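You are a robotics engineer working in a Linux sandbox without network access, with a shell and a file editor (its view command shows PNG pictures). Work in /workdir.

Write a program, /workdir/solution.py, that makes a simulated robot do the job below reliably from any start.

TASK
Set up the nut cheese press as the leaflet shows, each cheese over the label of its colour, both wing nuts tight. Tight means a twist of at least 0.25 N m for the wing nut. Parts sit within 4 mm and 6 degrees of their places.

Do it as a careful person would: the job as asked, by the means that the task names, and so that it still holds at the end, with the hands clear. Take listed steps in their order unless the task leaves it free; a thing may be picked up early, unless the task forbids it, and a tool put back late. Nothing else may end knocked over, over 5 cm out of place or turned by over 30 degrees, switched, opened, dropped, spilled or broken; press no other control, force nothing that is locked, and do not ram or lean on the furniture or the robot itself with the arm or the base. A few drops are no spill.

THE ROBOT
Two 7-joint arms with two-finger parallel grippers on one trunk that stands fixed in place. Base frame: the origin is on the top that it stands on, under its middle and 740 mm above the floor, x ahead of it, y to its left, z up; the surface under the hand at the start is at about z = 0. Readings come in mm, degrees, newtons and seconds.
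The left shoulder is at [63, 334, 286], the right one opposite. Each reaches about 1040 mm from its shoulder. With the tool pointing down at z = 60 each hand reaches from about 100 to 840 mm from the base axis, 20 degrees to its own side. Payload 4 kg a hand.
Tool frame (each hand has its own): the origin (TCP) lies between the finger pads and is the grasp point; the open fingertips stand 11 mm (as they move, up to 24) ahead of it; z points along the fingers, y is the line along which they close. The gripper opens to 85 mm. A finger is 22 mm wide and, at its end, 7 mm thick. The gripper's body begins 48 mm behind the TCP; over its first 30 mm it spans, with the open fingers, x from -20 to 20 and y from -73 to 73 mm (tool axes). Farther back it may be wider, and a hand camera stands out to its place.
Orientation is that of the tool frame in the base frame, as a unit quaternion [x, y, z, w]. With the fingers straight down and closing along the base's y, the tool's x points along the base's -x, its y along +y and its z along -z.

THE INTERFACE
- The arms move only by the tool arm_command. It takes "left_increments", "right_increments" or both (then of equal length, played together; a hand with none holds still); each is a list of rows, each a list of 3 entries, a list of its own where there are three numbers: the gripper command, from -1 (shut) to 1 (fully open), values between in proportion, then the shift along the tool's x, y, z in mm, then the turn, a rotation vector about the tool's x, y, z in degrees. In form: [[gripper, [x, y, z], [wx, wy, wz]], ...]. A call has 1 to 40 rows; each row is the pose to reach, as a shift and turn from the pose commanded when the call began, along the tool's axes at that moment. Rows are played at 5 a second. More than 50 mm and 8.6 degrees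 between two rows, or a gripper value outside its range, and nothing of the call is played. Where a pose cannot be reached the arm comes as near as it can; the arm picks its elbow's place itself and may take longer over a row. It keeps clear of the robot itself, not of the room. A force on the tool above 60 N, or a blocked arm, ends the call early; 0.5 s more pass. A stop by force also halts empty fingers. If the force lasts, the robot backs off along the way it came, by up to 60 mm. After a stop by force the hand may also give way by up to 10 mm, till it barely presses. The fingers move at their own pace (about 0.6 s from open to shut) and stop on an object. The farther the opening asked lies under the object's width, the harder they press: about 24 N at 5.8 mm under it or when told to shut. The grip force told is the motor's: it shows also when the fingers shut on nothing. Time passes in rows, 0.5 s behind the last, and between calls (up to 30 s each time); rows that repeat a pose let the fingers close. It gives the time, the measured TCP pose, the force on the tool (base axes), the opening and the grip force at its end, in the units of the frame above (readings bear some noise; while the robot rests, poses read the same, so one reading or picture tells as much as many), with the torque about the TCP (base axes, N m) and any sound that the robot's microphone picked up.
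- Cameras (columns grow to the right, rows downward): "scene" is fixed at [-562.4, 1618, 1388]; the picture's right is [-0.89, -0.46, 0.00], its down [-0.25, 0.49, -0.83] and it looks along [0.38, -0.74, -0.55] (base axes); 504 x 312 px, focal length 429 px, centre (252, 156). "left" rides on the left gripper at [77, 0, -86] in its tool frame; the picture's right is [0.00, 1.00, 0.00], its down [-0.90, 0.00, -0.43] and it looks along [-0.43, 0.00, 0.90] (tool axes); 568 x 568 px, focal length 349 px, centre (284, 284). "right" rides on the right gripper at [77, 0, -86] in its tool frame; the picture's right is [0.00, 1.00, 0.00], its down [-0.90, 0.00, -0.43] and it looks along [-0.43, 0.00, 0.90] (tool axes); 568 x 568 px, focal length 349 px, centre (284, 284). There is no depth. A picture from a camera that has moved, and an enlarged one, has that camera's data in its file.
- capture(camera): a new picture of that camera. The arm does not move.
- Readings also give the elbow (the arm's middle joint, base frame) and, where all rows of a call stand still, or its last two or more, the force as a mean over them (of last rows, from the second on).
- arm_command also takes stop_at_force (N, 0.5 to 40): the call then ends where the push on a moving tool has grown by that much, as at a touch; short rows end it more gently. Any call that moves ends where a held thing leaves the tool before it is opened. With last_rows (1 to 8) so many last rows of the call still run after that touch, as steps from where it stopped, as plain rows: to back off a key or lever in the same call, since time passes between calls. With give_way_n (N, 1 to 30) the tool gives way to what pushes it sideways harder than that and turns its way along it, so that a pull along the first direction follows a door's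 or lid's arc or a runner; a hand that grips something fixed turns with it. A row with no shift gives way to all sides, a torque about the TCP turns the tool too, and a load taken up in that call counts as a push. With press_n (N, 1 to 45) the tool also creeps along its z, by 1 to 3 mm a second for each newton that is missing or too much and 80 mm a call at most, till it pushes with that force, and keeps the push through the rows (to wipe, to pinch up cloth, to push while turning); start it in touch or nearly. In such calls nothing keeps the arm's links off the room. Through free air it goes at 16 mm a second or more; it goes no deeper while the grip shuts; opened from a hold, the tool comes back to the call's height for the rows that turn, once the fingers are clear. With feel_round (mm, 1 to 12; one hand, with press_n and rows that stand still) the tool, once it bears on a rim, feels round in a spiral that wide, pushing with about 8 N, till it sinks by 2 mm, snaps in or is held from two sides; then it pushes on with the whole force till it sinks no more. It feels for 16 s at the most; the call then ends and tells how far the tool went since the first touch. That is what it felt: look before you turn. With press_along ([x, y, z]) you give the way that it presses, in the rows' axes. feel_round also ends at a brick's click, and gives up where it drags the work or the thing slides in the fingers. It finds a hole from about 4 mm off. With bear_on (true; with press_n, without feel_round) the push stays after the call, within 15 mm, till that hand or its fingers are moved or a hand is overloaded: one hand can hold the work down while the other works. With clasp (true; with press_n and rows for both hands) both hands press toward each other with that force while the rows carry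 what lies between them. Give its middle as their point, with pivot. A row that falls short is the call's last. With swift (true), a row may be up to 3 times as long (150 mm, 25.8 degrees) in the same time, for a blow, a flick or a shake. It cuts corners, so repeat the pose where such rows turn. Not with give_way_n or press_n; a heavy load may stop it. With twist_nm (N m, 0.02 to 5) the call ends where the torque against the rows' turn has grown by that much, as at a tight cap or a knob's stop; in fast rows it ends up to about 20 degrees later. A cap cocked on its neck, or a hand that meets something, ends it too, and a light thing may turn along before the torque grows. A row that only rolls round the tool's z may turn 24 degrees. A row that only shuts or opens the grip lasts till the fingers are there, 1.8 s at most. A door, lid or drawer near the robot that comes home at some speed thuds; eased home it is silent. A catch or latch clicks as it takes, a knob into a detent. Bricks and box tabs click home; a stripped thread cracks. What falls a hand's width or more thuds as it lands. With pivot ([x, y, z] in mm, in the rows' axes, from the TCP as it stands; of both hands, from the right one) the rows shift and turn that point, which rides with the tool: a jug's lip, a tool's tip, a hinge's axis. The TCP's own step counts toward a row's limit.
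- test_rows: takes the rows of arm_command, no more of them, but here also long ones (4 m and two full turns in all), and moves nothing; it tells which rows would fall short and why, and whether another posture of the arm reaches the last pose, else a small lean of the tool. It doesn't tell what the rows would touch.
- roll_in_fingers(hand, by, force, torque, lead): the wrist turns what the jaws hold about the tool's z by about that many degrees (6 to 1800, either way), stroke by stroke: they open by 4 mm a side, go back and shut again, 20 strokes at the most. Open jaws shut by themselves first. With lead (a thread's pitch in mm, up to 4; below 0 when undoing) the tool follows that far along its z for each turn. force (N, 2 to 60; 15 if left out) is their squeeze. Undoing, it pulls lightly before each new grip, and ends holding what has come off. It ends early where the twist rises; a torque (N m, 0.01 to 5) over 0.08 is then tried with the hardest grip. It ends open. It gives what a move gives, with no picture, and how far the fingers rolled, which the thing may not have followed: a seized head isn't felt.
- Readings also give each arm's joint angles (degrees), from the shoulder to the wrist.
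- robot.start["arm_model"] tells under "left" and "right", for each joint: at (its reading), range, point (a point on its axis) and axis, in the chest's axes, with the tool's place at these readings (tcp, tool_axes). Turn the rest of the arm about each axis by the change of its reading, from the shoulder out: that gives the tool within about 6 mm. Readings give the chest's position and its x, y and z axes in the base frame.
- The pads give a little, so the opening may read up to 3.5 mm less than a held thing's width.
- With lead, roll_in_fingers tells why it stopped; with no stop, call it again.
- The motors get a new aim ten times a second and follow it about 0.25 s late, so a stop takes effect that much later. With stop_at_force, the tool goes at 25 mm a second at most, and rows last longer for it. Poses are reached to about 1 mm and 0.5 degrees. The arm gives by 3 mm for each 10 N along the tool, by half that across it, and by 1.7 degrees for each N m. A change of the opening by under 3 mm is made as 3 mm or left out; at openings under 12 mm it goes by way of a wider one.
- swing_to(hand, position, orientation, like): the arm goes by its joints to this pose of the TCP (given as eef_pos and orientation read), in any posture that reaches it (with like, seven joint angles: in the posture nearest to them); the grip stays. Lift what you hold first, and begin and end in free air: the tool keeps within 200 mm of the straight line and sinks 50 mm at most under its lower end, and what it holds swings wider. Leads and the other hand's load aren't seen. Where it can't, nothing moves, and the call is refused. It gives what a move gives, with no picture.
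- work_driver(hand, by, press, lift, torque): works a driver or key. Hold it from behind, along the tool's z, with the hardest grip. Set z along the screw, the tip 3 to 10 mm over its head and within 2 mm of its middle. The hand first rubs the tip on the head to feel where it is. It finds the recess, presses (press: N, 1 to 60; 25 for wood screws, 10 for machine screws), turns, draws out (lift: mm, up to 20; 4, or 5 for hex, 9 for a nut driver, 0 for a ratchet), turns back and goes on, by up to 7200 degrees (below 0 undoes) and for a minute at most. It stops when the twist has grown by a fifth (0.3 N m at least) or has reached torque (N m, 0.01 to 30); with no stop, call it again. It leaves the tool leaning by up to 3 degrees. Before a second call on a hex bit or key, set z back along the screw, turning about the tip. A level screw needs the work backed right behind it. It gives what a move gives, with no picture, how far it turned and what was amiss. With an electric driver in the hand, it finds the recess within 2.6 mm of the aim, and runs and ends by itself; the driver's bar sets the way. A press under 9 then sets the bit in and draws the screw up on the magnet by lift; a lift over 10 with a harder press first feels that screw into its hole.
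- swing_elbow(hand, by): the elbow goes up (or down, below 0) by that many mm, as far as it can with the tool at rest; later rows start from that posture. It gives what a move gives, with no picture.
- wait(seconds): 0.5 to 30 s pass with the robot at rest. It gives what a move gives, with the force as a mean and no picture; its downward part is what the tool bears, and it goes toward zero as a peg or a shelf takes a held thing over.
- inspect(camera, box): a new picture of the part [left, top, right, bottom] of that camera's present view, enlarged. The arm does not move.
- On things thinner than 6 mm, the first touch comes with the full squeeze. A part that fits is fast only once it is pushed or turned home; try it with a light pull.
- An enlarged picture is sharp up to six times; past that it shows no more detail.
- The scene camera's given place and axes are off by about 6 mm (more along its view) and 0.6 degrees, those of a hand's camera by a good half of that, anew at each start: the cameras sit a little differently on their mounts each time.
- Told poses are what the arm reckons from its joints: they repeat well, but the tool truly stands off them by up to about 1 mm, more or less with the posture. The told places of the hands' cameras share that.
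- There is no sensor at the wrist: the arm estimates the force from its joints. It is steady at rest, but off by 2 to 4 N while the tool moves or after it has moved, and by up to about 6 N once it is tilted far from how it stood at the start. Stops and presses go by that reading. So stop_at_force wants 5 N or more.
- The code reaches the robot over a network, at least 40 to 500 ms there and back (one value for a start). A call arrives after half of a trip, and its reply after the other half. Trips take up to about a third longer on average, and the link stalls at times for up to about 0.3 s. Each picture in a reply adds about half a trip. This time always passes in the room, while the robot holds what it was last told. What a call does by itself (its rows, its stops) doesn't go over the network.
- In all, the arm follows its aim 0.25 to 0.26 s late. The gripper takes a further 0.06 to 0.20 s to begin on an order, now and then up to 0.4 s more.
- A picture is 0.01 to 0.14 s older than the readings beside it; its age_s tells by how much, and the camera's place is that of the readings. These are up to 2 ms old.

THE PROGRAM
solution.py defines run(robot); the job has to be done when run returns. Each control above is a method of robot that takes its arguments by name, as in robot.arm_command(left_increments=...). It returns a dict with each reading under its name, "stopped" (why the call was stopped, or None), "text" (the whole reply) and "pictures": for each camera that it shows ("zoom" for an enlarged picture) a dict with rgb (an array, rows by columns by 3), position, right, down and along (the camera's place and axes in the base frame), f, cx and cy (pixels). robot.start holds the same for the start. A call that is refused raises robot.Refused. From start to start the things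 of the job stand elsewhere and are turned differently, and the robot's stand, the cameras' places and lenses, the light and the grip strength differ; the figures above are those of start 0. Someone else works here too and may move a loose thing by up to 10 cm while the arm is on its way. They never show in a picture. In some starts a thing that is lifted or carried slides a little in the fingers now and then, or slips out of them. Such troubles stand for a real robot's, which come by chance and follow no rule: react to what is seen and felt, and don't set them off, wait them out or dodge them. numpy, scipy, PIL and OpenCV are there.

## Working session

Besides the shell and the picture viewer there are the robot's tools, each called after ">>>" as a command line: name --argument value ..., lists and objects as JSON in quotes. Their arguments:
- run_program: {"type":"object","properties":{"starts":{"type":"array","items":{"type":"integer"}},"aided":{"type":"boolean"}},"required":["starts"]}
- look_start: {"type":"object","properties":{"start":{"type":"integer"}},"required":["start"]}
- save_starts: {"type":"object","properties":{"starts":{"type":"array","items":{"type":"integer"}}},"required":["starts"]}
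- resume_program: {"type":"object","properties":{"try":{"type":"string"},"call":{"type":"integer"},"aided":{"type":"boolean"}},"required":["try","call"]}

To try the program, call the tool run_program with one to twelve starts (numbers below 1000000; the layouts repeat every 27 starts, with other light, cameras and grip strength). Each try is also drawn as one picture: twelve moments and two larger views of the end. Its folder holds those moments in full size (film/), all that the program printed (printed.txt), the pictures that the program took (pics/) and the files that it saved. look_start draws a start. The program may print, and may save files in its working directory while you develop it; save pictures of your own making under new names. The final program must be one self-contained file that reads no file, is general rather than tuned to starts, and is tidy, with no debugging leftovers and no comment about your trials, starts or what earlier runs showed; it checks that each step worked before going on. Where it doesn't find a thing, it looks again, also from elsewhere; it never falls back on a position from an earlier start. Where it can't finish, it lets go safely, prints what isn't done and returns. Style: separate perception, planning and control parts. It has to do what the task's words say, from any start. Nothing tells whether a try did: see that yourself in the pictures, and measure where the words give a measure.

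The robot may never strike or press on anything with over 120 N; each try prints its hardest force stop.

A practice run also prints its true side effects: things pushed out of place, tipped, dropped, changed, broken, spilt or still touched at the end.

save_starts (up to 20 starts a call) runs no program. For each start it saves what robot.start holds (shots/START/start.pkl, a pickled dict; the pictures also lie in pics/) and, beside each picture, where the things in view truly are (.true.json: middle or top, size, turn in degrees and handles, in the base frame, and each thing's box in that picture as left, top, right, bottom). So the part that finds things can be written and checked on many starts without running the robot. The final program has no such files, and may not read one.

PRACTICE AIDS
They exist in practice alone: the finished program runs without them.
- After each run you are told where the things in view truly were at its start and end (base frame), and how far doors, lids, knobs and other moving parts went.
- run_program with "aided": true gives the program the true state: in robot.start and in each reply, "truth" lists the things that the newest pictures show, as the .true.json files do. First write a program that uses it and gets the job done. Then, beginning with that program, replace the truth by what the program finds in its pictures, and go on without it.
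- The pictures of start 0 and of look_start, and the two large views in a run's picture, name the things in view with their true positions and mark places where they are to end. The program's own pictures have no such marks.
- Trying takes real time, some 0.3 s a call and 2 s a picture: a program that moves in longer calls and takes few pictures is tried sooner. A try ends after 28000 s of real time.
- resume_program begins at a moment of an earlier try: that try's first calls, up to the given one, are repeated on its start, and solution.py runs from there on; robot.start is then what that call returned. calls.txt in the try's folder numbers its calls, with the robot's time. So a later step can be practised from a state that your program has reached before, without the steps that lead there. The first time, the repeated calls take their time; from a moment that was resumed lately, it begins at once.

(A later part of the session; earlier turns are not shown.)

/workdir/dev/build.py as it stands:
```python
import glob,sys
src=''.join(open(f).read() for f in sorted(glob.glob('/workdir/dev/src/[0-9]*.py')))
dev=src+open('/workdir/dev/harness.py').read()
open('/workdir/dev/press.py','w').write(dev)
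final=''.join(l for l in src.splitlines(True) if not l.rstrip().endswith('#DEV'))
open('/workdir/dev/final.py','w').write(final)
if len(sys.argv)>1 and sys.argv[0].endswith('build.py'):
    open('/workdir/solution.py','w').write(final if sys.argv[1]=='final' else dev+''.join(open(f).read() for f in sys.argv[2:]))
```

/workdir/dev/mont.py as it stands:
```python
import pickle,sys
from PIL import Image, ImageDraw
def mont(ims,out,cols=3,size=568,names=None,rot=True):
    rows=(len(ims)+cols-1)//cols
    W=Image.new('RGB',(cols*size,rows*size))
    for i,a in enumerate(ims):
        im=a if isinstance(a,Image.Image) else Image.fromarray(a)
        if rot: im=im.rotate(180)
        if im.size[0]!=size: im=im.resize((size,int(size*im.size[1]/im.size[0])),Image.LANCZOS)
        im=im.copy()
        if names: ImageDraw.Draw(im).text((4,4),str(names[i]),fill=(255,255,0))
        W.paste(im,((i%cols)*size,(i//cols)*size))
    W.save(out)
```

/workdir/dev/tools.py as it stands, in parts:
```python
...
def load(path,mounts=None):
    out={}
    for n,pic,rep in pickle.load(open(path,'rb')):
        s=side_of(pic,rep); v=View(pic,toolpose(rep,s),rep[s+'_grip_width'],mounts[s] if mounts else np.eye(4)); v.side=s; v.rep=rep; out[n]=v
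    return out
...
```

```bash
cd /workdir; cat dev/src/4_search.py
```

```text
def overhead(views, xs, ys, height, colour):
    """The views laid on a level plane and summed up, as four maps: the two parts of the edge normal
    at twice its angle, the likeness to the colour, and how many views show the spot."""
    plane = grid(xs, ys, [height]).reshape(len(xs), len(ys), 3)
    maps = np.zeros((4, len(xs), len(ys)), np.float32)
    for view in views:
        pixels = view.project(plane)
        blur = max(0.6, 0.5 * (xs[1] - xs[0]) * view.focal / (view.eye[2] - height))
        rgb = sample(cv2.GaussianBlur(view.rgb, (0, 0), blur), pixels)
        gx, gy = (cv2.Sobel(rgb, -1, 1 - dy, dy, scale=1 / 8) for dy in (1, 0))
        xx, xy, yy = (np.einsum('ijk,ijk->ij', a, b) / 3 for a, b in ((gx, gx), (gx, gy), (gy, gy)))
        norm = xx + yy + (2 + 0.025 * rgb[..., 1]) ** 2
        shown = cv2.erode(sample(view.clear, pixels), np.ones((3, 3), np.uint8))
        maps += shown * np.array([(xx - yy) / norm, 2 * xy / norm, likeness(sample(view.tints, pixels), colour),
                                  np.ones_like(norm)])
    return maps


def thinned(points, count):
    return points[np.unique(np.linspace(0, len(points) - 1, count).astype(int))]


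def search(shape, views, area, rests):
    """Yield likely poses of the shape over the area (a pair of corners), the best first; it lies in one of the `rests`."""
    cell = np.clip(shape.radius / 20, 1.25, 4)
    rim = int(np.linalg.norm(shape.skin, axis=1).max() / cell) + 2
    xs, ys = (np.arange(low - rim * cell, high + rim * cell, cell) for low, high in np.transpose(area))
    maps = functools.lru_cache(None)(lambda level: overhead(views, xs, ys, level * 2 * cell, shape.colour))

    def maps_at(point):
        i, j = rim + np.round(point[:2] / cell).astype(int)
        return maps(round(point[2] / 2 / cell))[:, i:i + len(xs) - 2 * rim, j:j + len(ys) - 2 * rim]

    def score(pose, edges):
        flat = unit(edges[:, 3:] @ pose[:2, :3].T)
        weights = evenly(flat)
        match, cover = 0, 0.4 * float(weights.sum())
        for point, (x, y), weight in zip(apply(pose, edges[:, :3]), flat.tolist(), weights.tolist()):
            cos, sin, _, shown = maps_at(point)
            match, cover = match + weight * (y * y - x * x) * cos - weight * 2 * x * y * sin, cover + weight * shown
        alike, shown = sum(maps_at(point)[2:] for point in apply(pose, thinned(shape.paint, 10)))
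        return match / cover * (0.15 + alike / (shown + 2))

    poses, best, which = [], 0, 0
    for rest in rests:
        above = rest[:3, 3] + 1000 * UP
        points, tangents = shape.edges(apply(inverse(rest), above))
        seen = unhidden(apply(rest, points), above, [Thing('', shape, rest)]) & (np.abs(tangents @ rest[2, :3]) < 0.9)
        edges = thinned(np.hstack([points, tangents])[seen], 48)
        period = shape.symmetry if abs(rest[2, 2]) > 0.9 else 360
        for yaw in np.arange(0, period or 1, np.degrees(1.5 * cell / shape.radius)):
            poses.append(rigid(turn=yaw * UP) @ rest)
            scores = score(poses[-1], edges)
            best, which = np.maximum(best, scores), np.where(scores > best, len(poses) - 1, which)
    while best.max() > 0.08:
        i, j = np.unravel_index(np.argmax(best), best.shape)
        log('   peak', best[i, j], xs[rim + i], ys[rim + j])  #DEV
        yield shifted(poses[which[i, j]], (xs[rim + i], ys[rim + j], 0))
        cv2.circle(best, (int(j), int(i)), int(14 / cell), 0, -1)


def candidates(name, shape, views, area, rests, others, count):
    """The likeliest things of the shape that lie on the free counter, clear of the others."""
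    guesses = (Thing(name, shape, pose) for pose in search(shape, views, area, rests))
    return itertools.islice((guess for guess in guesses
                             if on_counter(guess) and not any(overlap(guess, other) for other in others)), count)


def tipped(thing):
    return lean_of(thing.pose) > 35


def slant_of(thing):
    """By how much the thing leans from the nearest way in which it can rest."""
    return min((lean_of(thing.pose) - lean_of(rest) for rest in thing.shape.rests), key=abs)


def freedom_of(thing):
    """How far a thing that was seen before may be off, as it rests on its support."""
    shows_turn = thing.shape.symmetry or 20 < lean_of(thing.pose) < 160
    turn = 25 if thing.shape is NUT else 250 / thing.shape.radius
    return leeway((2.5, 2.5, 0), (0, 0, turn if shows_turn else 0))


def settled(guess, views, others, freedom, guesses=None):
    """The guess fitted again and again, as long as its fit grows."""
    best = fitted(guess, views, others, freedom, guesses)
    for _ in range(2):
        if 0.25 < best.fit < 0.6:
            best = max(best, fitted(best, views, others, freedom), key=lambda thing: thing.fit)
    return best


def overlap(thing, other):
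    """Whether the two would take up the same room."""
    first, second = sorted((thing, other), key=lambda t: t.shape.radius)
    skin = first.shape.skin[::5]
    local = apply(inverse(second.pose) @ first.pose, np.vstack([skin, (skin + first.shape.middle) / 2]))
    inside = np.all((local > second.shape.low + 3) & (local < second.shape.high - 3), axis=1)
    if second.shape is SLAB:
        inside &= local[:, 2] < 16
    elif not second.shape.symmetry:
        inside &= np.hypot(*local[:, :2].T) < second.shape.radius - 3
    return inside.mean() > 0.1


def same(thing, other):
    """Whether the thing is only the other seen again: in the same place, or a cheese of the same colour."""
    alike = thing.shape is other.shape is CHEESE and np.linalg.norm(thing.tint - other.tint) < 0.18
    return alike or overlap(thing, other)


def calibrate(views, shapes, area):
    """The camera's true seat on the hand, from views of a tray with three things of each of the shapes."""
    things = [thing for shape in shapes for thing in candidates('', shape, views, area, [rigid(TRAY_FLOOR * UP)], [], 3)]
    refine(things, views, [], leeway((3, 3, 0)), (7, 5, 4, 3, 2, 1.5), leeway((1.5, 1.5, 4), 0.3))
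    things = [thing for thing in things if thing.fit > 0.3]
    refine(things, views, [], leeway((1, 1, 0)), (2, 1.5, 1, 1), leeway((0.7, 0.7, 2), 0.15))
    log('mount', views[0].mount[:3, 3], turn_of(views[0].mount), [round(t.fit, 2) for t in things])  #DEV
    return views[0].mount


def read_labels(slab, views, others):
    """The tints of the three labels on the slab's side, in the order of SLOTS; None if they don't show."""
    for side in (-1, 1):
        patches = [apply(slab.pose, grid(slot + np.array([-19, -17, 17, 19]), [52 * side], (9, 12, 15)))
                   for slot in SLOTS]
        tints = [tints_at(patch, views, [slab, *others]) for patch in patches]
        if min(map(len, tints)) >= 6:
            tints = np.array([np.median(tint, axis=0) for tint in tints])
            if np.ptp(tints, axis=0).max() > 0.25:
                return tints
    return None


def matched(cheeses, labels):
    """The cheeses in the order of the labels that are nearest to their tints."""
    _, order = linear_sum_assignment([[((label - cheese.tint) ** 2).sum() for cheese in cheeses] for label in labels])
    return [cheeses[k] for k in order]


class Terrain:
    """A map of the heights of the things on the counter and of what stands behind and beside them."""
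    CELL, CORNER, SIZE = 1.5, np.array([0.0, -780.0]), (540, 1000)

    def __init__(self, things):
        x, y = np.indices(self.SIZE) * self.CELL + self.CORNER[:, None, None]
        leaflet = np.clip((x - 528) * np.tan(np.radians(60)), 0, 280) * ((y > -262) & (y < 200))
        jars = 150 * (np.hypot(x - 665, np.maximum(y + 490, 0)) < 63)
        kitchen_roll, cloth, wall = 240 * (np.hypot(x - 660, y - 370) < 70), 40 * (y < -565), 300 * (x > 720)
        self.heights = np.max([leaflet, jars, kitchen_roll, cloth, wall], axis=0).astype(np.float32)
        for thing in things:
            points = apply(thing.pose, thing.shape.fine_skin)
            np.maximum.at(self.heights, self.cells(points), points[:, 2])
        self.widened = {}

    def cells(self, points):
        return tuple(np.clip((points[:, :2] - self.CORNER) / self.CELL + 0.5, 0, np.array(self.SIZE) - 1).astype(int).T)

    def rise(self, points, margin):
        """How far the points would have to rise to clear all that stands within `margin` of them."""
        if margin not in self.widened:
            size = 2 * round(margin / self.CELL) + 1
            self.widened[margin] = cv2.dilate(self.heights, cv2.getStructuringElement(cv2.MORPH_ELLIPSE, (size, size)))
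        return (self.widened[margin][self.cells(points)] - points[:, 2]).max()


ROOM = Terrain([])


def on_counter(thing):
    """Whether the thing is on the free counter; the leaflet behind it bears drawings of all the parts."""
    return ROOM.rise(np.array([thing.middle * (1, 1, 0)]), 0) < 12


class Scene:
    """What is known of the things on the counter.  `press` lists the slab and the parts that sit on it."""

    def __init__(self):
        self.fixtures, self.things, self.press = [], [], []

    def all(self, shape):
        return [thing for thing in self.things if thing.shape is shape]

    def besides(self, *things):
        return [other for other in self.things if other not in things]

    def neighbours(self, part):
        """The loose things that stand close enough to the part to hinder the fingers, the nearest first."""
        skin = cKDTree(apply(part.pose, part.shape.skin)[:, :2])
        gaps = {other: skin.query(apply(other.pose, other.shape.skin)[:, :2])[0].min()
                for other in self.besides(part, *self.press)}
        return sorted((other for other in gaps if gaps[other] < 45), key=gaps.get)

    def terrain(self, *without):
        return Terrain(self.fixtures + self.besides(*without))

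    def floor_at(self, point):
        on_tray = any(thing.shape is TRAY and thing.contains([[*point[:2], 2]])[0] for thing in self.fixtures)
        return TRAY_FLOOR if on_tray else 0.0

    def add_tray(self, views, area, with_rails):
        for tray in candidates('tray', TRAY, views, area, [np.eye(4)], [], 1):
            tray = settled(tray, views, [], freedom_of(tray))
            log('tray', tray.fit, tray.pose[:3, 3], bearing(tray.pose[:3, 0]))  #DEV
            self.fixtures.append(tray)
            if with_rails:
                facing_away = rigid(tray.pose[:3, 3], wrapped(bearing(tray.pose[:3, 0]), 180) * UP)
                self.fixtures.append(Thing('rails', RAILS, facing_away))

    def find(self, name, shape, count, views, area, others):
        """Up to `count` things of the shape that stand upright in the area, clear of the others."""
        heights = (4, 12, 20) if shape is BAR else (0,) if shape is SLAB else (TRAY_FLOOR,)
        found = []
        for guess in candidates(name, shape, views, area, [rigid(z * UP) for z in heights], others, count + 5):
            if sum(thing.credit > 0.58 for thing in found) == count:
                break
            if shape is BAR:
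                trial = settled(guess, views, others, leeway((4, 4, 4), (18, 4, 2), guess.pose[:3, :3]))
            else:
                guess.pose[2, 3] = self.floor_at(guess.middle)
                trial = settled(guess, views, others, freedom_of(guess))
            log('find', name, trial.fit, trial.pose[:3, 3], turn_of(trial.pose), trial.credit)  #DEV
            rivals = [thing for thing in found if overlap(trial, thing)]
            if trial.credit > max([GOOD_FIT] + [rival.credit for rival in rivals]):
                found = [thing for thing in found if thing not in rivals] + [trial]
        return sorted(found, key=lambda thing: -thing.credit)[:count]

    def at_rest(self, guess, views, others):
        """The guess fitted as it lies flat on what is under it or, if that fits better, askew.

        It has to fit far better askew if there is nothing for it to lean on.
        """
        terrain, shape = Terrain(self.fixtures + others), guess.shape

        def rise(pose, margin=0):
            return terrain.rise(apply(pose, shape.skin), margin)

        def laid_flat(thing):
            pose = nudged(thing.pose, 0, unit(righting(thing.pose)) * slant_of(thing), shape.middle)
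            thing = Thing(thing.name, shape, shifted(pose, rise(pose) * UP))
            return fitted(thing, views, others, freedom_of(thing))

        slants = [(0, 0, -sink, *axis) for axis in ring(18, 0, 6) for sink in (0, 8)]
        askew = settled(guess, views, others, leeway(3, 9), slants)
        flat = max(map(laid_flat, (guess, askew)), key=lambda thing: thing.credit)
        propped = askew.middle[2] + rise(askew.pose) < flat.middle[2] + rise(flat.pose, 4.5) + 1
        supported = -5 < rise(askew.pose) < 12 or askew.credit > 0.6
        log('fallen', guess.name, guess.middle, askew.credit, askew.middle, lean_of(askew.pose), supported, 'flat', flat.credit, flat.middle, propped)  #DEV
        return askew if supported and askew.credit > flat.credit + (0.04 if propped else 0.15) else flat

    def find_fallen(self, name, shape, views, area, others):
        """A list of the one thing of the shape, if any, that lies in the area: upright, askew or tipped over,
        on the counter or on other things."""
        doubles = [other for other in others if other.shape is shape or {other.shape, shape} == {CHEESE, PLUNGER}]
        tops = {round(apply(part.pose, part.shape.height * UP)[2]) for part in self.press[1:]}
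        found = []
        for levels, rest in itertools.product(([2], [12, 23, 32, *tops]), shape.rests):
            guesses = list(candidates(name, shape, views, area, [shifted(rest, z * UP) for z in levels], doubles, 36))
            guesses[2:] = sorted(guesses[2:], key=lambda guess: -fitted(guess, views, others, leeway(3, 9), []).credit)
            for guess in guesses[:4]:
                trial = self.at_rest(guess, views, others)
                if trial.credit > GOOD_FIT and not any(same(trial, double) for double in doubles):
                    found.append(trial)
            if any(thing.credit > 0.65 for thing in found):
                break
        return sorted(found, key=lambda thing: thing.credit)[-1:]

    def discover(self, name, shape, count, views, area, thorough):
        """Add things of the shape till there are `count`; tell whether there are."""
        if len(self.all(shape)) < count:
            self.things += self.find(name, shape, count - len(self.all(shape)), views, area, self.things)
        for _ in range(thorough * (count - len(self.all(shape)))):
            self.things += self.find_fallen(name, shape, views, area, self.things)
        return len(self.all(shape)) == count

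    def move(self, thing, pose):
        """Set a thing's pose; the press moves as a whole, but does not turn with a nut."""
        motion = rigid((pose - thing.pose)[:3, 3]) if thing.shape is NUT else pose @ inverse(thing.pose)
        for other in self.press * (thing in self.press):
            other.pose = motion @ other.pose
        thing.pose = pose

    def follow(self, thing, views, trust=0):
        """Correct the pose of a thing that is about where it was, unless it seems off by less than `trust`;
        tell whether it is there.  One that was leaning may have settled since."""
        if abs(slant_of(thing)) > 4:
            seen = self.at_rest(thing, views, self.besides(thing))
        else:
            seen = fitted(thing, views, self.besides(thing), freedom_of(thing))
        log('follow', thing.name, seen.fit, seen.pose[:3, 3], seen.pose[:3, 3] - thing.pose[:3, 3], truth_gap(seen), bearing(seen.pose[:3, 0]))  #DEV
        if seen.fit > GOOD_FIT and np.linalg.norm(seen.middle - thing.middle) >= trust:
            self.move(thing, seen.pose)
        return seen.fit > GOOD_FIT

    def follow_rod(self, view):
        """Correct the place of the nearer rod, with the other kept on its line; tell whether the view shows it."""
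        slab = self.press[0]
        place = min(RODS, key=lambda x: np.linalg.norm(apply(slab.pose, (x, 0, 0)) - view.eye))
        rod = Thing('rod', ROD, slab.pose @ rigid((place, 0, 0)))
        seen = fitted(rod, [view], self.besides(slab), leeway((1.5, 1.5, 0)))
        log('rod', seen.fit, (seen.pose - rod.pose)[:3, 3], seen.pose[:3, 3])  #DEV
        if seen.fit > 0.35:
            along, across, _ = apply(inverse(rod.pose), seen.pose[:3, 3])
            turn = np.degrees(across / (2 * place))
            self.move(slab, nudged(slab.pose, along * slab.pose[:3, 0], turn * UP, (-place, 0, 0)))
        return seen.fit > 0.35

    def strays(self, view):
        """The loose things that the view should show plainly from above, but doesn't."""
        strays = []
        for thing in self.besides(*self.press):
            others, ghost = self.besides(thing), Thing(thing.name, thing.shape, thing.pose)
            shown, whole = len(visible_edges(thing, view, others)[0]), len(thing.shape.edges(1000 * UP)[0])
            large = thing.shape.radius > 20 * view.pixel_size(thing.middle)
            if shown > 0.4 * whole and large and unit(view.eye - thing.middle)[2] > 0.5:
                refine([ghost], [view], others, freedom_of(thing), (4, 2.5, 1.5, 1))
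                if ghost.fit < 0.3 and fitted(thing, [view], others, freedom_of(thing)).fit < 0.3:
                    strays.append(thing)
                    log('stray', thing.name, ghost.fit, shown / whole, truth_gap(thing))  #DEV
        return strays

    def seek(self, thing, views, area):
        """Find a thing anew in the area; tell whether it is there."""
        if thing in self.press:
            found = self.find(thing.name, thing.shape, 1, views, area, self.besides(*self.press))
        else:
            found = self.find_fallen(thing.name, thing.shape, views, area, self.besides(thing))
        for seen in found:
            log('sought', thing.name, seen.fit, seen.middle, lean_of(seen.pose), truth_gap(seen))  #DEV
            turned_round = thing.shape.symmetry and seen.pose[:3, 0] @ thing.pose[:3, 0] < 0
            self.move(thing, seen.pose @ rigid(turn=180 * bool(turned_round) * UP))
        return bool(found)

    def sits(self, part, pose, views):
        """Whether the views show the part at this pose."""
        seen = fitted(Thing(part.name, part.shape, pose), views, self.besides(part), leeway(1.5, (1.5, 1.5, 1)))
        off = (seen.pose - pose)[:3, 3]
        log('check', part.name, seen.fit, off, lean_of(seen.pose), truth_gap(seen))  #DEV
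        return seen.fit > GOOD_FIT and np.hypot(*off[:2]) < 3.5 and abs(off[2]) < 2.8 and lean_of(seen.pose) < 5
```

```bash
cd /workdir; ls runs | tail -30; ls shots | head -70 | tr '\n' ' '; python - <<'E'
import pickle,glob,numpy as np
seen={}
for f in sorted(glob.glob('shots/*/start.pkl')):
    s=pickle.load(open(f,'rb'))
    n=int(f.split('/')[1])
    seen[n]=(s['left_joint angles'],s['right_joint angles'],s['left_elbow'],s['right_elbow'],s['left_eef_pos'],s['right_eef_pos'])
for n in sorted(seen): print(n,*[np.round(x).astype(int).tolist() for x in seen[n]])
E
```

```text
014_start42
014_start43
014_start44
014_start45
014_start46
014_start47
014_start48
014_start49
014_start50
015_start47
016_start47
017_start44
018_start40
019_start44
020_start40
021_start44
022_start40
023_start44
024_start51
024_start52
024_start53
024_start54
024_start55
024_start56
024_start57
024_start58
024_start59
024_start60
024_start61
024_start62
0 1 10 11 12 13 14 15 16 17 18 19 2 20 21 22 23 24 25 26 27 28 29 3 30 31 32 33 34 35 36 37 38 39 4 5 6 7 8 9 0 [35, 26, -18, 86, 8, 70, 126] [-5, 26, 36, 84, -16, 74, -138] [209, 231, 667] [250, -353, 661] [376, -13, 252] [478, -552, 265]
1 [46, 24, -3, 84, 2, 72, 131] [-29, 24, 14, 86, -6, 70, -136] [186, 210, 669] [211, -418, 669] [376, -21, 260] [430, -617, 253]
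2 [32, 43, -10, 41, 7, 97, 141] [26, 17, 61, 97, -15, 76, -142] [304, 183, 596] [178, -283, 687] [543, -17, 325] [422, -463, 298]
3 [51, 37, 10, 53, -6, 90, 137] [-1, 19, 38, 94, -12, 71, -138] [226, 136, 620] [203, -339, 682] [452, -82, 309] [430, -531, 270]
4 [51, 37, 9, 58, -6, 85, 137] [24, 20, 58, 100, -18, 70, -142] [227, 135, 619] [199, -276, 679] [453, -82, 280] [436, -451, 260]
5 [37, 50, -15, 26, 12, 104, 136] [-11, 22, 32, 76, -12, 85, -138] [322, 141, 555] [219, -367, 674] [538, -73, 325] [456, -573, 336]
6 [38, 27, -18, 81, 8, 74, 124] [3, 21, 46, 79, -15, 86, -138] [212, 220, 663] [216, -329, 677] [374, -35, 267] [452, -535, 344]
7 [54, 26, 7, 80, -3, 74, 132] [22, 19, 56, 102, -17, 68, -141] [174, 180, 662] [195, -283, 682] [373, -47, 266] [426, -460, 253]
8 [31, 42, -11, 45, 7, 94, 142] [42, 25, 84, 101, -26, 77, -133] [302, 193, 602] [206, -213, 663] [543, -6, 316] [417, -434, 281]
9 [32, 42, -8, 46, 6, 92, 142] [9, 10, 41, 97, -7, 76, -146] [302, 183, 598] [137, -325, 700] [543, -17, 300] [394, -488, 310]
10 [36, 47, -9, 35, 7, 98, 139] [-20, 18, 23, 83, -7, 81, -137] [312, 153, 573] [178, -380, 686] [541, -58, 310] [410, -588, 329]
11 [33, 46, -15, 38, 11, 97, 138] [-10, 22, 35, 80, -12, 82, -135] [316, 170, 579] [215, -365, 676] [541, -46, 309] [438, -582, 321]
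12 [36, 49, -16, 31, 12, 101, 136] [8, 19, 41, 95, -13, 71, -144] [321, 149, 562] [198, -317, 683] [539, -69, 312] [444, -484, 269]
13 [46, 26, -3, 84, 1, 71, 130] [-6, 25, 35, 82, -14, 78, -138] [189, 202, 665] [238, -356, 666] [375, -30, 252] [472, -554, 290]
14 [35, 46, -10, 40, 7, 94, 138] [-1, 23, 38, 92, -15, 70, -138] [310, 161, 579] [229, -341, 671] [540, -52, 293] [452, -532, 250]
15 [37, 51, -16, 38, 12, 92, 134] [-20, 25, 22, 80, -9, 76, -137] [324, 140, 553] [226, -397, 667] [536, -92, 258] [455, -600, 283]
16 [44, 24, -4, 85, 2, 72, 132] [-12, 27, 29, 83, -13, 74, -138] [183, 217, 672] [246, -376, 660] [376, -12, 264] [475, -572, 261]
17 [35, 49, -16, 29, 12, 103, 137] [-26, 17, 16, 96, -5, 67, -136] [321, 152, 564] [171, -391, 687] [540, -62, 326] [385, -587, 256]
18 [30, 43, -14, 47, 10, 91, 139] [-12, 30, 33, 76, -16, 78, -135] [309, 190, 595] [265, -382, 650] [543, -20, 290] [486, -597, 276]
19 [52, 29, 1, 83, 0, 68, 129] [4, 15, 38, 96, -10, 72, -144] [193, 172, 652] [173, -329, 691] [372, -58, 225] [418, -500, 283]
20 [31, 41, -11, 45, 7, 94, 142] [10, 18, 45, 93, -13, 74, -143] [301, 194, 602] [197, -312, 683] [543, -6, 317] [443, -487, 287]
21 [42, 23, -7, 84, 3, 73, 131] [44, 24, 86, 97, -24, 82, -134] [184, 227, 674] [197, -214, 667] [377, -6, 275] [419, -432, 312]
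22 [42, 50, 4, 30, -3, 100, 140] [-29, 23, 14, 83, -6, 74, -136] [304, 118, 555] [202, -416, 672] [536, -86, 301] [423, -623, 277]
23 [45, 26, -6, 80, 3, 74, 128] [21, 16, 56, 100, -14, 72, -142] [194, 202, 664] [172, -295, 690] [374, -40, 266] [411, -473, 280]
24 [51, 26, 0, 66, 0, 89, 129] [25, 17, 60, 98, -15, 74, -142] [179, 192, 665] [179, -284, 687] [372, -56, 348] [421, -464, 290]
25 [43, 50, 4, 39, -3, 91, 140] [-24, 22, 24, 80, -9, 80, -132] [300, 115, 557] [204, -402, 675] [535, -93, 254] [416, -627, 310]
26 [51, 38, 10, 55, -6, 88, 137] [-19, 16, 22, 89, -6, 76, -138] [227, 134, 619] [171, -374, 689] [452, -84, 295] [402, -572, 303]
27 [44, 23, -4, 88, 2, 68, 132] [-19, 10, 21, 87, -4, 84, -139] [185, 219, 672] [130, -361, 700] [376, -2, 247] [371, -559, 355]
28 [34, 45, -10, 39, 7, 97, 140] [0, 23, 43, 79, -15, 84, -138] [308, 171, 586] [225, -337, 673] [541, -37, 313] [460, -543, 330]
29 [33, 44, -11, 41, 8, 95, 140] [-29, 24, 14, 86, -6, 70, -136] [308, 174, 588] [210, -419, 669] [542, -33, 307] [430, -618, 254]
30 [46, 25, -3, 84, 1, 72, 131] [0, 8, 33, 98, -4, 75, -146] [186, 207, 668] [122, -337, 702] [375, -24, 260] [378, -500, 312]
31 [32, 43, -10, 41, 7, 97, 141] [-20, 25, 22, 80, -9, 77, -138] [304, 184, 596] [224, -397, 667] [543, -17, 324] [455, -598, 285]
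32 [33, 43, -9, 42, 6, 95, 141] [7, 15, 44, 91, -11, 78, -142] [303, 179, 594] [176, -322, 690] [543, -23, 314] [423, -507, 317]
33 [51, 25, 0, 66, 0, 89, 130] [-19, 26, 22, 84, -10, 72, -137] [177, 194, 666] [236, -397, 662] [372, -53, 352] [460, -596, 254]
34 [26, 43, -24, 47, 16, 92, 137] [-14, 27, 28, 82, -13, 74, -137] [319, 209, 595] [249, -383, 658] [544, -10, 300] [475, -584, 261]
35 [38, 28, -19, 78, 9, 76, 123] [-3, 15, 35, 92, -9, 76, -140] [215, 215, 660] [173, -343, 691] [374, -46, 274] [410, -533, 302]
36 [43, 24, -7, 84, 3, 73, 130] [-22, 13, 19, 89, -4, 79, -138] [188, 219, 671] [146, -372, 696] [376, -15, 268] [380, -572, 324]
37 [44, 26, -7, 84, 3, 70, 128] [-22, 25, 21, 83, -9, 73, -137] [197, 203, 663] [226, -401, 666] [375, -33, 246] [450, -603, 266]
38 [40, 47, 4, 37, -3, 96, 142] [4, 23, 43, 83, -16, 80, -141] [297, 136, 574] [230, -325, 671] [540, -62, 296] [473, -515, 305]
39 [45, 24, -4, 86, 2, 70, 132] [-21, 23, 26, 76, -10, 83, -134] [185, 215, 671] [214, -395, 672] [376, -12, 256] [437, -612, 324]
```

```bash
cd /workdir; cat dev/harness.py; cat dev/tools.py; python - <<'E'
import pickle,glob,numpy as np,re
for d in sorted(glob.glob('runs/01[34]_start*')+glob.glob('runs/024_start*')):
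    try:
        c=pickle.load(open(d+'/calls.pkl','rb'))
    except Exception as e:
        print(d,e); continue
    r=c[0]
    if d.endswith('51'): print(type(r), r.keys() if isinstance(r,dict) else [type(x) for x in r])
E
```

```text
# ---------------------------------------------------------------- development harness
import pickle, time, traceback
np.set_printoptions(precision=2, suppress=True, linewidth=250)
_LOG = []; _CALLS = []; _T0 = time.time()
def _fmt(a):
    if isinstance(a, float): return '%.2f' % a
    if isinstance(a, (tuple, list)): return '(' + ' '.join(map(_fmt, a)) + ')'
    return str(a).replace('\n', '')
def log(*a):
    _LOG.append('#%d ' % len(_CALLS) + ' '.join(map(_fmt, a)))
    if ECHO: print(_LOG[-1])
ECHO = False
def log_move(arm, reply, n, guards):
    s = arm.side; p = np.array(reply[s + '_eef_pos'])
    pose = rigid(p, Rotation.from_quat(reply[s + '_orientation']).as_rotvec(degrees=True))
    log('   %s t=%.1f n=%d' % (s[0], reply['time_s'], n), stance_of(pose, s).round(1), 'e', p - arm.aim[:3, 3], turn_of(pose @ inverse(arm.aim)).round(1),
        'w', reply[s + '_grip_width'], reply[s + '_gripper_force'], 'F', np.array(reply[s + '_force']), 'Tz', reply[s + '_ft_torque'][2],
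        'sw %.0f q7 %.0f' % (swivel_of(np.array(reply[s + '_elbow']), pose, s), reply[s + '_joint angles'][6]), ' '.join(guards),
        *[l for l in reply['text'].split('\n') if l and not l.startswith(('time', 'left', 'right', 'chest', 'truth'))])
_TRUTH = []; _CAP = 1800
def truth_gap(thing):
    key = {'cheese': 'nut cheese', 'drip pan': 'pan'}.get(thing.name, thing.name)
    items = [t for t in _TRUTH if key in t['name']]
    if not items: return ''
    t = min(items, key=lambda t: np.linalg.norm(thing.middle - t['centre']))
    return '| err %s tilt %s' % ((thing.middle - t['centre']).round(1), t['tilt'])
_STATES = {}; _JOB = []
_job_init = Job.__init__
def _init(self, robot):
    _job_init(self, robot); _JOB[:] = [self]
Job.__init__ = _init
def _snapshot():
    job = _JOB[0]; sc = job.scene; names = {id(v): k for k, v in globals().items() if isinstance(v, Shape)}
    pack = lambda t: (t.name, names[id(t.shape)], t.pose.copy(), t.fit, t.tint)
    return dict(things=[pack(t) for t in sc.things], fixtures=[pack(t) for t in sc.fixtures], press=[sc.things.index(t) for t in sc.press], labels=job.labels,
                arms={a.side: dict(mount=a.mount, aim=a.aim, pose=a.pose, opening=a.opening, width=a.width, hold=a.hold, grip=a.grip and tuple(a.grip), load=sc.things.index(a.load) if a.load else None) for a in (job.left, job.right)})
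class _Recorder:
    def __init__(self, robot): self.robot, self.start, self.Refused = robot, robot.start, robot.Refused
    def __getattr__(self, name):
        def call(**kw):
            try: r = getattr(self.robot, name)(**kw)
            except self.Refused as e:
                _CALLS.append((name, kw, {'refused': str(e)})); raise
            if name == 'capture': _TRUTH[:] = r.get('truth') or []; _STATES[len(_CALLS) + 1] = _snapshot()
            keep = dict(r); keep['pictures'] = {k: {**v, 'rgb': cv2.imencode('.png', np.ascontiguousarray(v['rgb']))[1]} for k, v in (r.get('pictures') or {}).items()}
            _CALLS.append((name, kw, keep))
            if (r.get('time_s') or 0) > _CAP: raise RuntimeError('time cap')
            return r
        return call
_run = run
def run(robot):
    try: _run(_Recorder(robot))
    except Exception:
        log(traceback.format_exc()); print(traceback.format_exc()[-600:])
    log('real %.0f s' % (time.time() - _T0))
    open('log.txt', 'w').write('\n'.join(_LOG) + '\n')
    pickle.dump(({k: v for k, v in robot.start.items() if k != 'pictures'}, _CALLS), open('calls.pkl', 'wb'))
    pickle.dump(_STATES, open('states.pkl', 'wb'))
import glob, pickle, sys, numpy as np, cv2, os
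from scipy.spatial.transform import Rotation as Rot
sys.path.insert(0,'/workdir/dev')
import build
from press import *
import press
from mont import mont
np.set_printoptions(precision=2,suppress=True,linewidth=200)
def toolpose(rep,side):
    T=np.eye(4); T[:3,:3]=Rot.from_quat(rep[side+'_orientation']).as_matrix(); T[:3,3]=rep[side+'_eef_pos']; return T
def side_of(pic,rep): return min(('left','right'),key=lambda s:np.linalg.norm(np.array(rep[s+'_eef_pos'])-pic['position']))
def load(path,mounts=None):
    out={}
    for n,pic,rep in pickle.load(open(path,'rb')):
        s=side_of(pic,rep); v=View(pic,toolpose(rep,s),rep[s+'_grip_width'],mounts[s] if mounts else np.eye(4)); v.side=s; v.rep=rep; out[n]=v
    return out
def draw(view,things,others=(),scale=2,crop=None,hand=False,size=None):
    im=view.rgb.astype(np.uint8); o=np.zeros(2)
    if crop is not None:
        u=view.project(np.asarray(crop[0],float)); h=int(crop[1]/view.pixel_size(crop[0])*view.focal/view.focal); o=np.round(u-h); 
        im=cv2.getRectSubPix(im,(2*h,2*h),tuple((o+h-.5).tolist())); scale=(size or 600)/(2*h)
    im=cv2.resize(im,None,fx=scale,fy=scale,interpolation=cv2.INTER_CUBIC)
    for t in things:
        P,_=visible_edges(t,view,[x for x in list(things)+list(others) if x is not t])
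        for u in (view.project(apply(t.pose,P))-o)*scale-.5: cv2.circle(im,tuple(np.round(u*16).astype(int).tolist()),16,(0,255,0) if t.shape.colour!='cheese' else (255,0,255),-1,cv2.LINE_AA,4)
    if hand:
        for s in view.hand.shape.solids:
            L=apply(view.to_camera,apply(view.hand.pose,s.skin(4))); L=L[L[:,2]>20]
            if len(L)>2: cv2.polylines(im,[cv2.convexHull(((view.to_pixels(L)-o)*scale).astype(np.int32))],True,(255,255,0),1)
    return im
M15={'left':rigid([-0.51,-1.15,0.4],[0.04,-0.32,0.1]),'right':rigid([-0.52,-0.31,5.18],[-0.06,0.23,-0.11])}
KIND={'slab':SLAB,'pan':PAN,'plate':PLATE,'mould':MOULD,'nut cheese':CHEESE,'plunger':PLUNGER,'bar':BAR,'spring':SPRING}
def true_things(truth):
    out=[]
    for t in truth:
        sh=[v for k,v in KIND.items() if k in t['name']]
        if not sh: continue
        z=t['foot_top_z'][0]
        th=Thing(t['name'],sh[0],rigid((*t['centre'][:2],z),(0,0,t['yaw']))); th.true=t; out.append(th)
    return out
MF=(1.5,1.5,4,.3,.3,.3)
import re
class Run:
    """A recorded try: views by call number."""
    def __init__(s,name):
        s.dir='/workdir/runs/'+name; s.start,s.calls=pickle.load(open(s.dir+'/calls.pkl','rb')); s.log=open(s.dir+'/log.txt').read().split('\n')
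        s.mounts={}
        for side,l in zip(('left','right'),[l for l in s.log if ' mount ' in l]):
            a=re.findall(r'\[([^\]]*)\]',l); s.mounts[side]=rigid(*[np.array(x.split(),float) for x in a[:2]])
    def state(s,n):
        for k in range(n-1,-1,-1):
            if 'left_eef_pos' in s.calls[k][2]: return s.calls[k][2]
        return s.start
    def view(s,n):
        name,kw,r=s.calls[n-1]; side=kw['camera']; p=dict(r['pictures'][side]); p['rgb']=cv2.imdecode(p['rgb'],1); st=s.state(n)
        v=View(p,toolpose(st,side),st[side+'_grip_width'],s.mounts.get(side,np.eye(4))); v.side=side; v.truth=r.get('truth'); return v
    def looks(s): return [k+1 for k,c in enumerate(s.calls) if c[0]=='capture']
def _scene(s,n):
    if not hasattr(s,'states'): s.states=pickle.load(open(s.dir+'/states.pkl','rb'))
    st=s.states[n]; sc=Scene()
    def un(p):
        t=Thing(p[0],getattr(press,p[1]),p[2].copy()); t.fit,t.tint=p[3:]; return t
    sc.things=[un(p) for p in st['things']]; sc.fixtures=[un(p) for p in st['fixtures']]; sc.press=[sc.things[k] for k in st['press']]
    sc.arms=st['arms']; sc.labels=st['labels']
    sc.load=next((sc.things[a['load']] for a in st['arms'].values() if a['load'] is not None),None)
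    return sc
Run.scene=_scene
<class 'dict'> dict_keys(['stopped', 'text', 'time_s', 'left_eef_pos', 'left_orientation', 'left_force', 'left_ft_torque', 'left_grip_width', 'left_gripper_force', 'left_joint angles', 'left_elbow', 'right_eef_pos', 'right_orientation', 'right_force', 'right_ft_torque', 'right_grip_width', 'right_gripper_force', 'right_joint angles', 'right_elbow', 'chest position', 'chest axes', 'truth', 'arm_model'])
```

```bash
cd /workdir; python - <<'E'
import pickle,glob,numpy as np,re
seen={}
for d in sorted(glob.glob('runs/0*_start*')):
    n=int(d.split('start')[1])
    if n<40 or n in seen: continue
    try: s,c=pickle.load(open(d+'/calls.pkl','rb'))
    except Exception as e: continue
    if s['time_s']>1: continue
    seen[n]=(s['left_joint angles'],s['right_joint angles'],s['left_elbow'],s['right_elbow'],s['left_eef_pos'],s['right_eef_pos'],s['right_orientation'])
for n in sorted(seen): print(n,n%27,*[np.round(x).astype(int).tolist() for x in seen[n]])
E
head -40 runs/024_start55/log.txt | cut -c1-260; python -c "
import pickle
s,c=pickle.load(open('/workdir/runs/024_start55/calls.pkl','rb'))
print(s['arm_model'])
for k,(n,kw,r) in enumerate(c): print(k+1,n,{a:b for a,b in kw.items() if 'incre' not in a},r.get('right_joint angles'),r.get('right_elbow'),r.get('right_eef_pos'),r.get('stopped'))
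"
```

```text
40 13 [29, 42, -15, 50, 10, 89, 140] [11, 20, 48, 86, -15, 80, -142] [308, 198, 599] [207, -309, 680] [543, -11, 285] [455, -495, 316] [0, 1, 0, 0]
41 14 [54, 26, 4, 69, -2, 85, 130] [7, 13, 41, 95, -9, 76, -145] [174, 184, 664] [160, -325, 695] [372, -59, 324] [412, -495, 306] [0, 1, 0, 0]
42 15 [48, 37, 6, 46, -4, 98, 136] [-29, 23, 14, 83, -6, 74, -136] [233, 145, 622] [203, -416, 672] [454, -75, 355] [426, -621, 277] [0, 1, 0, 0]
43 16 [37, 51, -16, 29, 13, 101, 135] [-7, 22, 33, 84, -12, 77, -140] [323, 139, 554] [221, -355, 674] [537, -83, 306] [459, -548, 291] [0, 1, 0, 0]
44 17 [43, 50, 4, 41, -3, 90, 140] [-29, 22, 15, 80, -6, 78, -136] [299, 117, 559] [197, -413, 675] [536, -91, 249] [422, -623, 301] [0, 1, 0, 0]
45 18 [36, 47, -8, 30, 6, 103, 140] [-24, 27, 25, 78, -11, 77, -131] [311, 156, 575] [234, -415, 659] [542, -45, 339] [439, -643, 277] [0, 1, 0, 0]
46 19 [54, 27, 3, 62, -1, 91, 129] [-22, 26, 23, 76, -10, 80, -134] [177, 179, 661] [233, -408, 661] [370, -70, 354] [454, -624, 295] [0, 1, 0, 0]
47 20 [27, 47, -14, 43, 10, 91, 143] [-4, 27, 34, 86, -15, 72, -140] [336, 194, 573] [251, -350, 660] [583, 0, 269] [482, -538, 251] [0, 1, 0, 0]
48 21 [44, 24, -7, 80, 3, 75, 129] [-6, 31, 34, 80, -17, 74, -139] [189, 213, 669] [277, -360, 645] [375, -27, 279] [509, -554, 249] [0, 1, 0, 0]
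49 22 [54, 27, 5, 77, -2, 76, 131] [0, 27, 38, 85, -17, 74, -141] [176, 180, 662] [254, -335, 659] [373, -54, 278] [491, -520, 259] [0, 1, 0, 0]
50 23 [54, 38, 17, 61, -10, 82, 141] [-18, 16, 23, 101, -7, 65, -137] [216, 121, 616] [167, -371, 691] [452, -82, 261] [380, -560, 247] [0, 1, 0, 0]
51 24 [32, 43, -12, 46, 8, 91, 140] [-9, 22, 31, 90, -12, 71, -138] [307, 184, 593] [218, -361, 675] [543, -24, 290] [443, -555, 264] [0, 1, 0, 0]
52 25 [46, 21, -1, 72, 0, 87, 133] [-25, 24, 18, 81, -7, 76, -137] [168, 226, 679] [213, -406, 670] [376, -8, 352] [443, -608, 287] [0, 1, 0, 0]
53 26 [32, 42, -10, 42, 7, 96, 142] [0, 26, 40, 79, -17, 81, -140] [303, 187, 598] [248, -336, 662] [543, -13, 325] [491, -529, 302] [0, 1, 0, 0]
54 0 [35, 25, -19, 83, 8, 73, 125] [-8, 5, 28, 95, -2, 81, -145] [208, 233, 668] [100, -341, 705] [376, -17, 268] [356, -516, 344] [0, 1, 0, 0]
55 1 [36, 41, -24, 59, 16, 83, 123] [104, -43, 67, 104, 39, 95, 140] [284, 175, 606] [134, -601, 600] [451, -89, 259] [372, -396, 320] [0, 1, 0, 0]
56 2 [34, 45, -10, 36, 7, 99, 140] [6, 20, 42, 96, -14, 70, -141] [309, 169, 584] [207, -322, 680] [542, -36, 325] [439, -504, 261] [0, 1, 0, 0]
57 3 [50, 37, 10, 50, -6, 93, 138] [-23, 27, 25, 79, -12, 76, -132] [226, 140, 622] [239, -411, 658] [453, -77, 330] [449, -633, 274] [0, 1, 0, 0]
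58 4 [38, 27, -18, 80, 8, 74, 124] [-24, 22, 24, 80, -9, 80, -133] [213, 220, 662] [206, -400, 674] [374, -36, 267] [421, -623, 309] [0, 1, 0, 0]
59 5 [33, 44, -12, 46, 8, 90, 139] [-26, 22, 23, 79, -8, 81, -132] [310, 175, 587] [199, -404, 676] [542, -38, 281] [410, -631, 316] [0, 1, 0, 0]
60 6 [39, 45, 4, 40, -2, 95, 143] [-33, 22, 11, 83, -4, 75, -135] [295, 146, 582] [190, -421, 676] [542, -47, 299] [410, -631, 286] [0, 1, 0, 0]
61 7 [50, 37, 10, 48, -6, 96, 138] [-30, 23, 14, 84, -6, 74, -136] [227, 141, 623] [201, -417, 673] [454, -75, 343] [422, -623, 275] [0, 1, 0, 0]
62 8 [49, 37, 8, 46, -5, 98, 137] [-23, 25, 20, 85, -9, 72, -135] [231, 144, 622] [222, -406, 667] [454, -74, 355] [439, -611, 259] [0, 1, 0, 0]
#1 elbow 11.16
#2    l t=3.6 n=4 [449.6 -10.  279.8   0.   -0.1   9.9] e [-0.4  0.  -0.2] [-0.1 -0.1  0. ] w 85.10 0.10 F [ 0.3  1.1 -0.6] Tz 0.10 sw 13 q7 137 
#4    l t=7.0 n=8 [269.3 -19.9 200.4   0.1   0.   -9.8] e [-0.7  0.1  0.4] [-0.   0.2  0.1] w 85.10 0.10 F [0.2 1.  1.1] Tz 0.03 sw 7 q7 101 
#6    l t=12.0 n=16 [410.5 280.8 264.8  90.2  -0.1   0.1] e [ 0.5  0.8 -0.2] [-0.1  0.1  0.2] w 85.10 0.10 F [-0.2  1.  -0.4] Tz 0.00 sw -1 q7 84 
#8    l t=16.5 n=14 [384.6 290.5 199.9 170.    0.3   0.3] e [-0.4  0.5 -0.1] [0.3 0.3 0. ] w 85.10 0.10 F [-0.2  0.5  0.8] Tz 0.23 sw -3 q7 8 
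#10    l t=21.1 n=14 [349.5 280.6 135.3 250.    0.2   0.1] e [-0.5  0.6  0.3] [0.2 0.1 0. ] w 85.10 0.10 F [ 0.2  1.  -0.4] Tz 0.11 sw -6 q7 -68 
#11    peak 0.6474463 344.15 387.00
#11    peak 0.6106027 352.25 300.60
#11    peak 0.5657863 360.35 214.20
#11    peak 0.8527813 256.40 377.55
#11    peak 0.85165524 264.50 292.50
#11    peak 0.81362724 272.60 206.10
#11 mount [-1.62 -2.59  3.58] [-0.12  0.14  0.38] (0.78 0.81 0.87 0.88 0.86 0.86)
#11    peak 0.6722887 360.00 298.00
#11 tray 0.84 [358.98 300.66   0.  ] 4.87
#11    peak 0.53596723 442.00 304.00
#11 find drip pan 0.77 [443.06 307.93   4.  ] [ 0.    0.   94.89] 0.77
#11    peak 0.47141013 454.00 308.00
#11    peak 0.50473857 450.00 308.00
#11    peak 0.43822178 346.00 -20.00
#11 find slab 0.78 [344.6  -20.64   0.  ] [ 0.    0.   90.12] 0.78
#11    peak 0.42218235 438.00 312.00
#11    peak 0.40187532 454.00 288.00
#11    peak 0.38357267 462.00 312.00
#11    peak 0.37467897 442.00 296.00
#11    peak 0.3609794 438.00 332.00
#11    peak 0.35766658 346.00 4.00
#11    peak 0.69584554 360.35 215.55
#11 find drain plate 0.83 [360.81 215.91   4.  ] [0. 0. 0.] 0.83
#11    peak 0.69031507 345.50 385.65
#11 find drain plate 0.78 [346.47 385.16   4.  ] [0. 0. 0.] 0.78
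#11    peak 0.66868424 352.25 300.60
#11 find drain plate 0.81 [353.66 300.57   4.  ] [0. 0. 0.] 0.81
#11    peak 0.18593152 365.75 299.25
#11    peak 0.8885298 267.20 293.85
#11 find mould 0.86 [266.89 293.33   4.  ] [0. 0. 0.] 0.86
#11    peak 0.88700604 273.95 208.80
#11 find mould 0.86 [274.08 208.61   4.  ] [0. 0. 0.] 0.86
#11    peak 0.8805275 259.10 377.55
#11 find mould 0.88 [259.75 377.98   4.  ] [0. 0. 0.] 0.88
{'left': {'at': [35.89, 40.72, -24.03, 59.39, 15.55, 82.59, 123.39], 'range': [[-175.0, 175.0], [-126.0, 126.0], [-175.0, 175.0], [2.0, 145.0], [-175.0, 175.0], [-117.0, 117.0], [-175.0, 175.0]], 'point': [[60.0, 330.0, -128.3], [63.2, 334.4, 0.0], [178.1, 259.1, 159.5], [284.3, 175.0, 320.6], [393.1, -1.1, 295.9], [450.8, -88.9, 282.4], [450.9, -89.2, 114.9]], 'axis': [[0.0, 0.0, -1.0], [0.5862, 0.8102, 0.0], [0.5285, -0.3824, 0.7579], [0.7854, 0.559, -0.2656], [0.5463, -0.8279, -0.127], [0.8347, 0.5507, 0.0003], [0.0013, -0.0015, -1.0]], 'slides': [False, False, False, False, False, False, False], 'tcp': [451.1, -89.4, -27.1], 'tool_axes': [[-1.0, -0.0004, -0.0013], [-0.0004, 1.0, -0.0015], [0.0013, -0.0015, -1.0]]}, 'right': {'at': [103.46, -42.6, 66.89, 103.66, 38.66, 94.82, 140.29], 'range': [[-175.0, 175.0], [-126.0, 126.0], [-175.0, 175.0], [2.0, 145.0], [-175.0, 175.0], [-117.0, 117.0], [-175.0, 175.0]], 'point': [[60.0, -330.0, -128.3], [65.2, -328.7, 0.0], [104.6, -465.7, 154.9], [134.3, -600.6, 313.7], [290.6, -464.3, 335.3], [371.7, -396.8, 344.2], [371.6, -396.6, 176.8]], 'axis': [[0.0, 0.0, 1.0], [-0.9725, -0.2327, 0.0], [-0.1575, 0.6582, -0.7361], [-0.5393, 0.5671, 0.6225], [-0.7667, -0.6365, -0.0844], [-0.6388, 0.7694, 0.0], [-0.0003, -0.0003, 1.0]], 'slides': [False, False, False, False, False, False, False], 'tcp': [371.7, -396.6, 34.7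], 'tool_axes': [[-1.0, 0.0002, -0.0003], [0.0002, 1.0, 0.0003], [0.0003, 0.0003, -1.0]]}}
1 swing_elbow {'hand': 'left', 'by': 200} [103.5, -42.6, 66.9, 103.6, 38.7, 94.8, 140.3] [134.0, -601.0, 600.0] [371.8, -396.4, 320.4] None
2 arm_command {} [103.5, -42.6, 66.9, 103.7, 38.7, 94.8, 140.3] [134.1, -601.0, 599.2] [371.8, -396.5, 320.3] None
3 capture {'camera': 'left'} None None None None
4 arm_command {} [103.4, -42.6, 66.9, 103.7, 38.7, 94.8, 140.3] [134.1, -601.0, 599.2] [371.7, -396.7, 320.3] None
5 capture {'camera': 'left'} None None None None
6 arm_command {} [103.5, -42.6, 66.9, 103.7, 38.7, 94.8, 140.3] [134.1, -601.0, 599.2] [371.7, -396.6, 320.3] None
7 capture {'camera': 'left'} None None None None
8 arm_command {} [103.4, -42.6, 66.9, 103.7, 38.7, 94.8, 140.3] [134.1, -601.0, 599.2] [371.7, -396.6, 320.3] None
9 capture {'camera': 'left'} None None None None
10 arm_command {} [103.4, -42.6, 66.9, 103.7, 38.7, 94.8, 140.3] [134.1, -601.0, 599.2] [371.6, -396.6, 320.3] None
11 capture {'camera': 'left'} None None None None
12 swing_elbow {'hand': 'right', 'by': 200} [86.8, -14.3, 85.5, 103.8, 14.6, 77.7, 175.3] [66.0, -428.1, 695.1] [371.7, -396.6, 320.3] None
13 swing_elbow {'hand': 'right', 'by': 200} [86.8, -14.3, 85.4, 103.8, 14.6, 77.8, 175.3] [66.0, -429.0, 694.9] [371.7, -396.6, 320.3] None
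14 swing_elbow {'hand': 'right', 'by': 200} [86.8, -14.3, 85.4, 103.8, 14.6, 77.8, 175.3] [66.0, -429.0, 694.9] [371.7, -396.6, 320.3] None
15 swing_elbow {'hand': 'right', 'by': 200} [86.8, -14.3, 85.4, 103.8, 14.6, 77.8, 175.3] [66.0, -429.0, 694.9] [371.7, -396.6, 320.3] None
16 arm_command {} [132.2, -63.4, 53.4, 98.2, 54.2, 117.6, 175.4] [317.0, -602.1, 479.0] [414.8, -343.7, 319.3] None
17 arm_command {} [132.1, -63.3, 53.5, 98.2, 54.1, 117.6, 175.3] [317.0, -602.1, 479.0] [414.7, -343.8, 319.5] None
18 arm_command {} [131.9, -62.9, 52.9, 98.1, 53.9, 117.5, 175.3] [315.1, -602.0, 482.0] [413.6, -342.5, 323.8] None
19 arm_command {} [145.8, -49.7, 57.1, 104.9, 41.9, 103.7, 154.6] [326.9, -501.8, 562.0] [329.7, -197.7, 329.9] None
20 swing_to {'hand': 'right', 'position': [330.0, -198.0, 330.0], 'orientation': [1, 0, 0, 0], 'like': [0, 20, 0, 90, 0, 70, 0]} [21.4, -1.0, -4.3, 103.3, -0.1, 77.5, -25.5] [54.9, -338.0, 707.1] [329.9, -198.0, 330.0] None
21 arm_command {} [3.7, 12.6, 14.4, 107.8, -3.3, 60.4, -104.6] [153.0, -330.0, 695.9] [419.2, -380.6, 229.5] None
```

```bash
cd /workdir; ls runs/024_start55 runs/024_start55/film; cat runs/024_start55/calls.txt | head -30; cat runs/024_start55/printed.txt; python - <<'E'
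import pickle
s,c=pickle.load(open('/workdir/runs/024_start55/calls.pkl','rb'))
for t in s['truth']: print(t['name'],t.get('centre'),t.get('size'))
E
```

```text
runs/024_start55:
calls.pkl
calls.txt
film
film.png
log.txt
pics
printed.txt
solution.py
states.pkl

runs/024_start55/film:
00_0s.png
01_7s.png
02_7s.png
03_12s.png
04_17s.png
05_29s.png
06_29s.png
07_37s.png
08_43s.png
09_53s.png
10_53s.png
11_58s.png
1 1.4 s swing_elbow
2 3.6 s arm_command
3 4.1 s capture
4 7.0 s arm_command
5 7.4 s capture
6 12.0 s arm_command
7 12.4 s capture
8 16.5 s arm_command
9 17.0 s capture
10 21.1 s arm_command
11 21.6 s capture
12 29.2 s swing_elbow
13 30.5 s swing_elbow
14 31.8 s swing_elbow
15 33.0 s swing_elbow
16 36.7 s arm_command
17 39.9 s arm_command
18 41.0 s arm_command
19 42.8 s arm_command
20 53.1 s swing_to
21 57.9 s arm_command
Not done, as the arm has fallen short (parts not in place: all; wing nuts not tight: 2)
press slab [345.0, -20.0, 78.0] [260.0, 104.0, 156.0]
drip pan [444.0, 309.0, 13.0] [206.0, 76.0, 18.0]
drain plate [347.0, 386.0, 11.0] [54.0, 54.0, 14.0]
cheese mould [260.0, 378.0, 28.0] [54.0, 51.0, 48.0]
paprika nut cheese [270.0, -320.0, 16.0] [44.0, 44.0, 24.0]
press plunger [348.0, -235.0, 24.0] [45.0, 45.0, 40.0]
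drain plate [354.0, 301.0, 11.0] [54.0, 54.0, 14.0]
cheese mould [267.0, 294.0, 28.0] [54.0, 51.0, 48.0]
plain nut cheese [270.0, -405.0, 16.0] [44.0, 44.0, 24.0]
press plunger [348.0, -320.0, 24.0] [45.0, 45.0, 40.0]
drain plate [361.0, 216.0, 11.0] [54.0, 54.0, 14.0]
cheese mould [274.0, 209.0, 28.0] [54.0, 51.0, 48.0]
herb nut cheese [270.0, -235.0, 16.0] [44.0, 44.0, 24.0]
press plunger [348.0, -405.0, 24.0] [45.0, 45.0, 40.0]
press bar [480.0, -320.0, 24.0] [258.0, 32.0, 16.0]
press spring [449.0, -111.0, 15.0] [17.0, 17.0, 30.0]
```

```bash
cd /workdir; python - <<'E'
import cv2,numpy as np
fs=['00_0s','07_37s','08_43s','09_53s']
ims=[cv2.imread(f'runs/024_start55/film/{f}.png') for f in fs]
print(ims[0].shape)
ims=[cv2.resize(i,(800,int(800*i.shape[0]/i.shape[1])),interpolation=cv2.INTER_CUBIC) for i in ims]
cv2.imwrite('/tmp/m.png',np.vstack([np.hstack(ims[:2]),np.hstack(ims[2:])]))
E
```

```text
(400, 640, 3)
```

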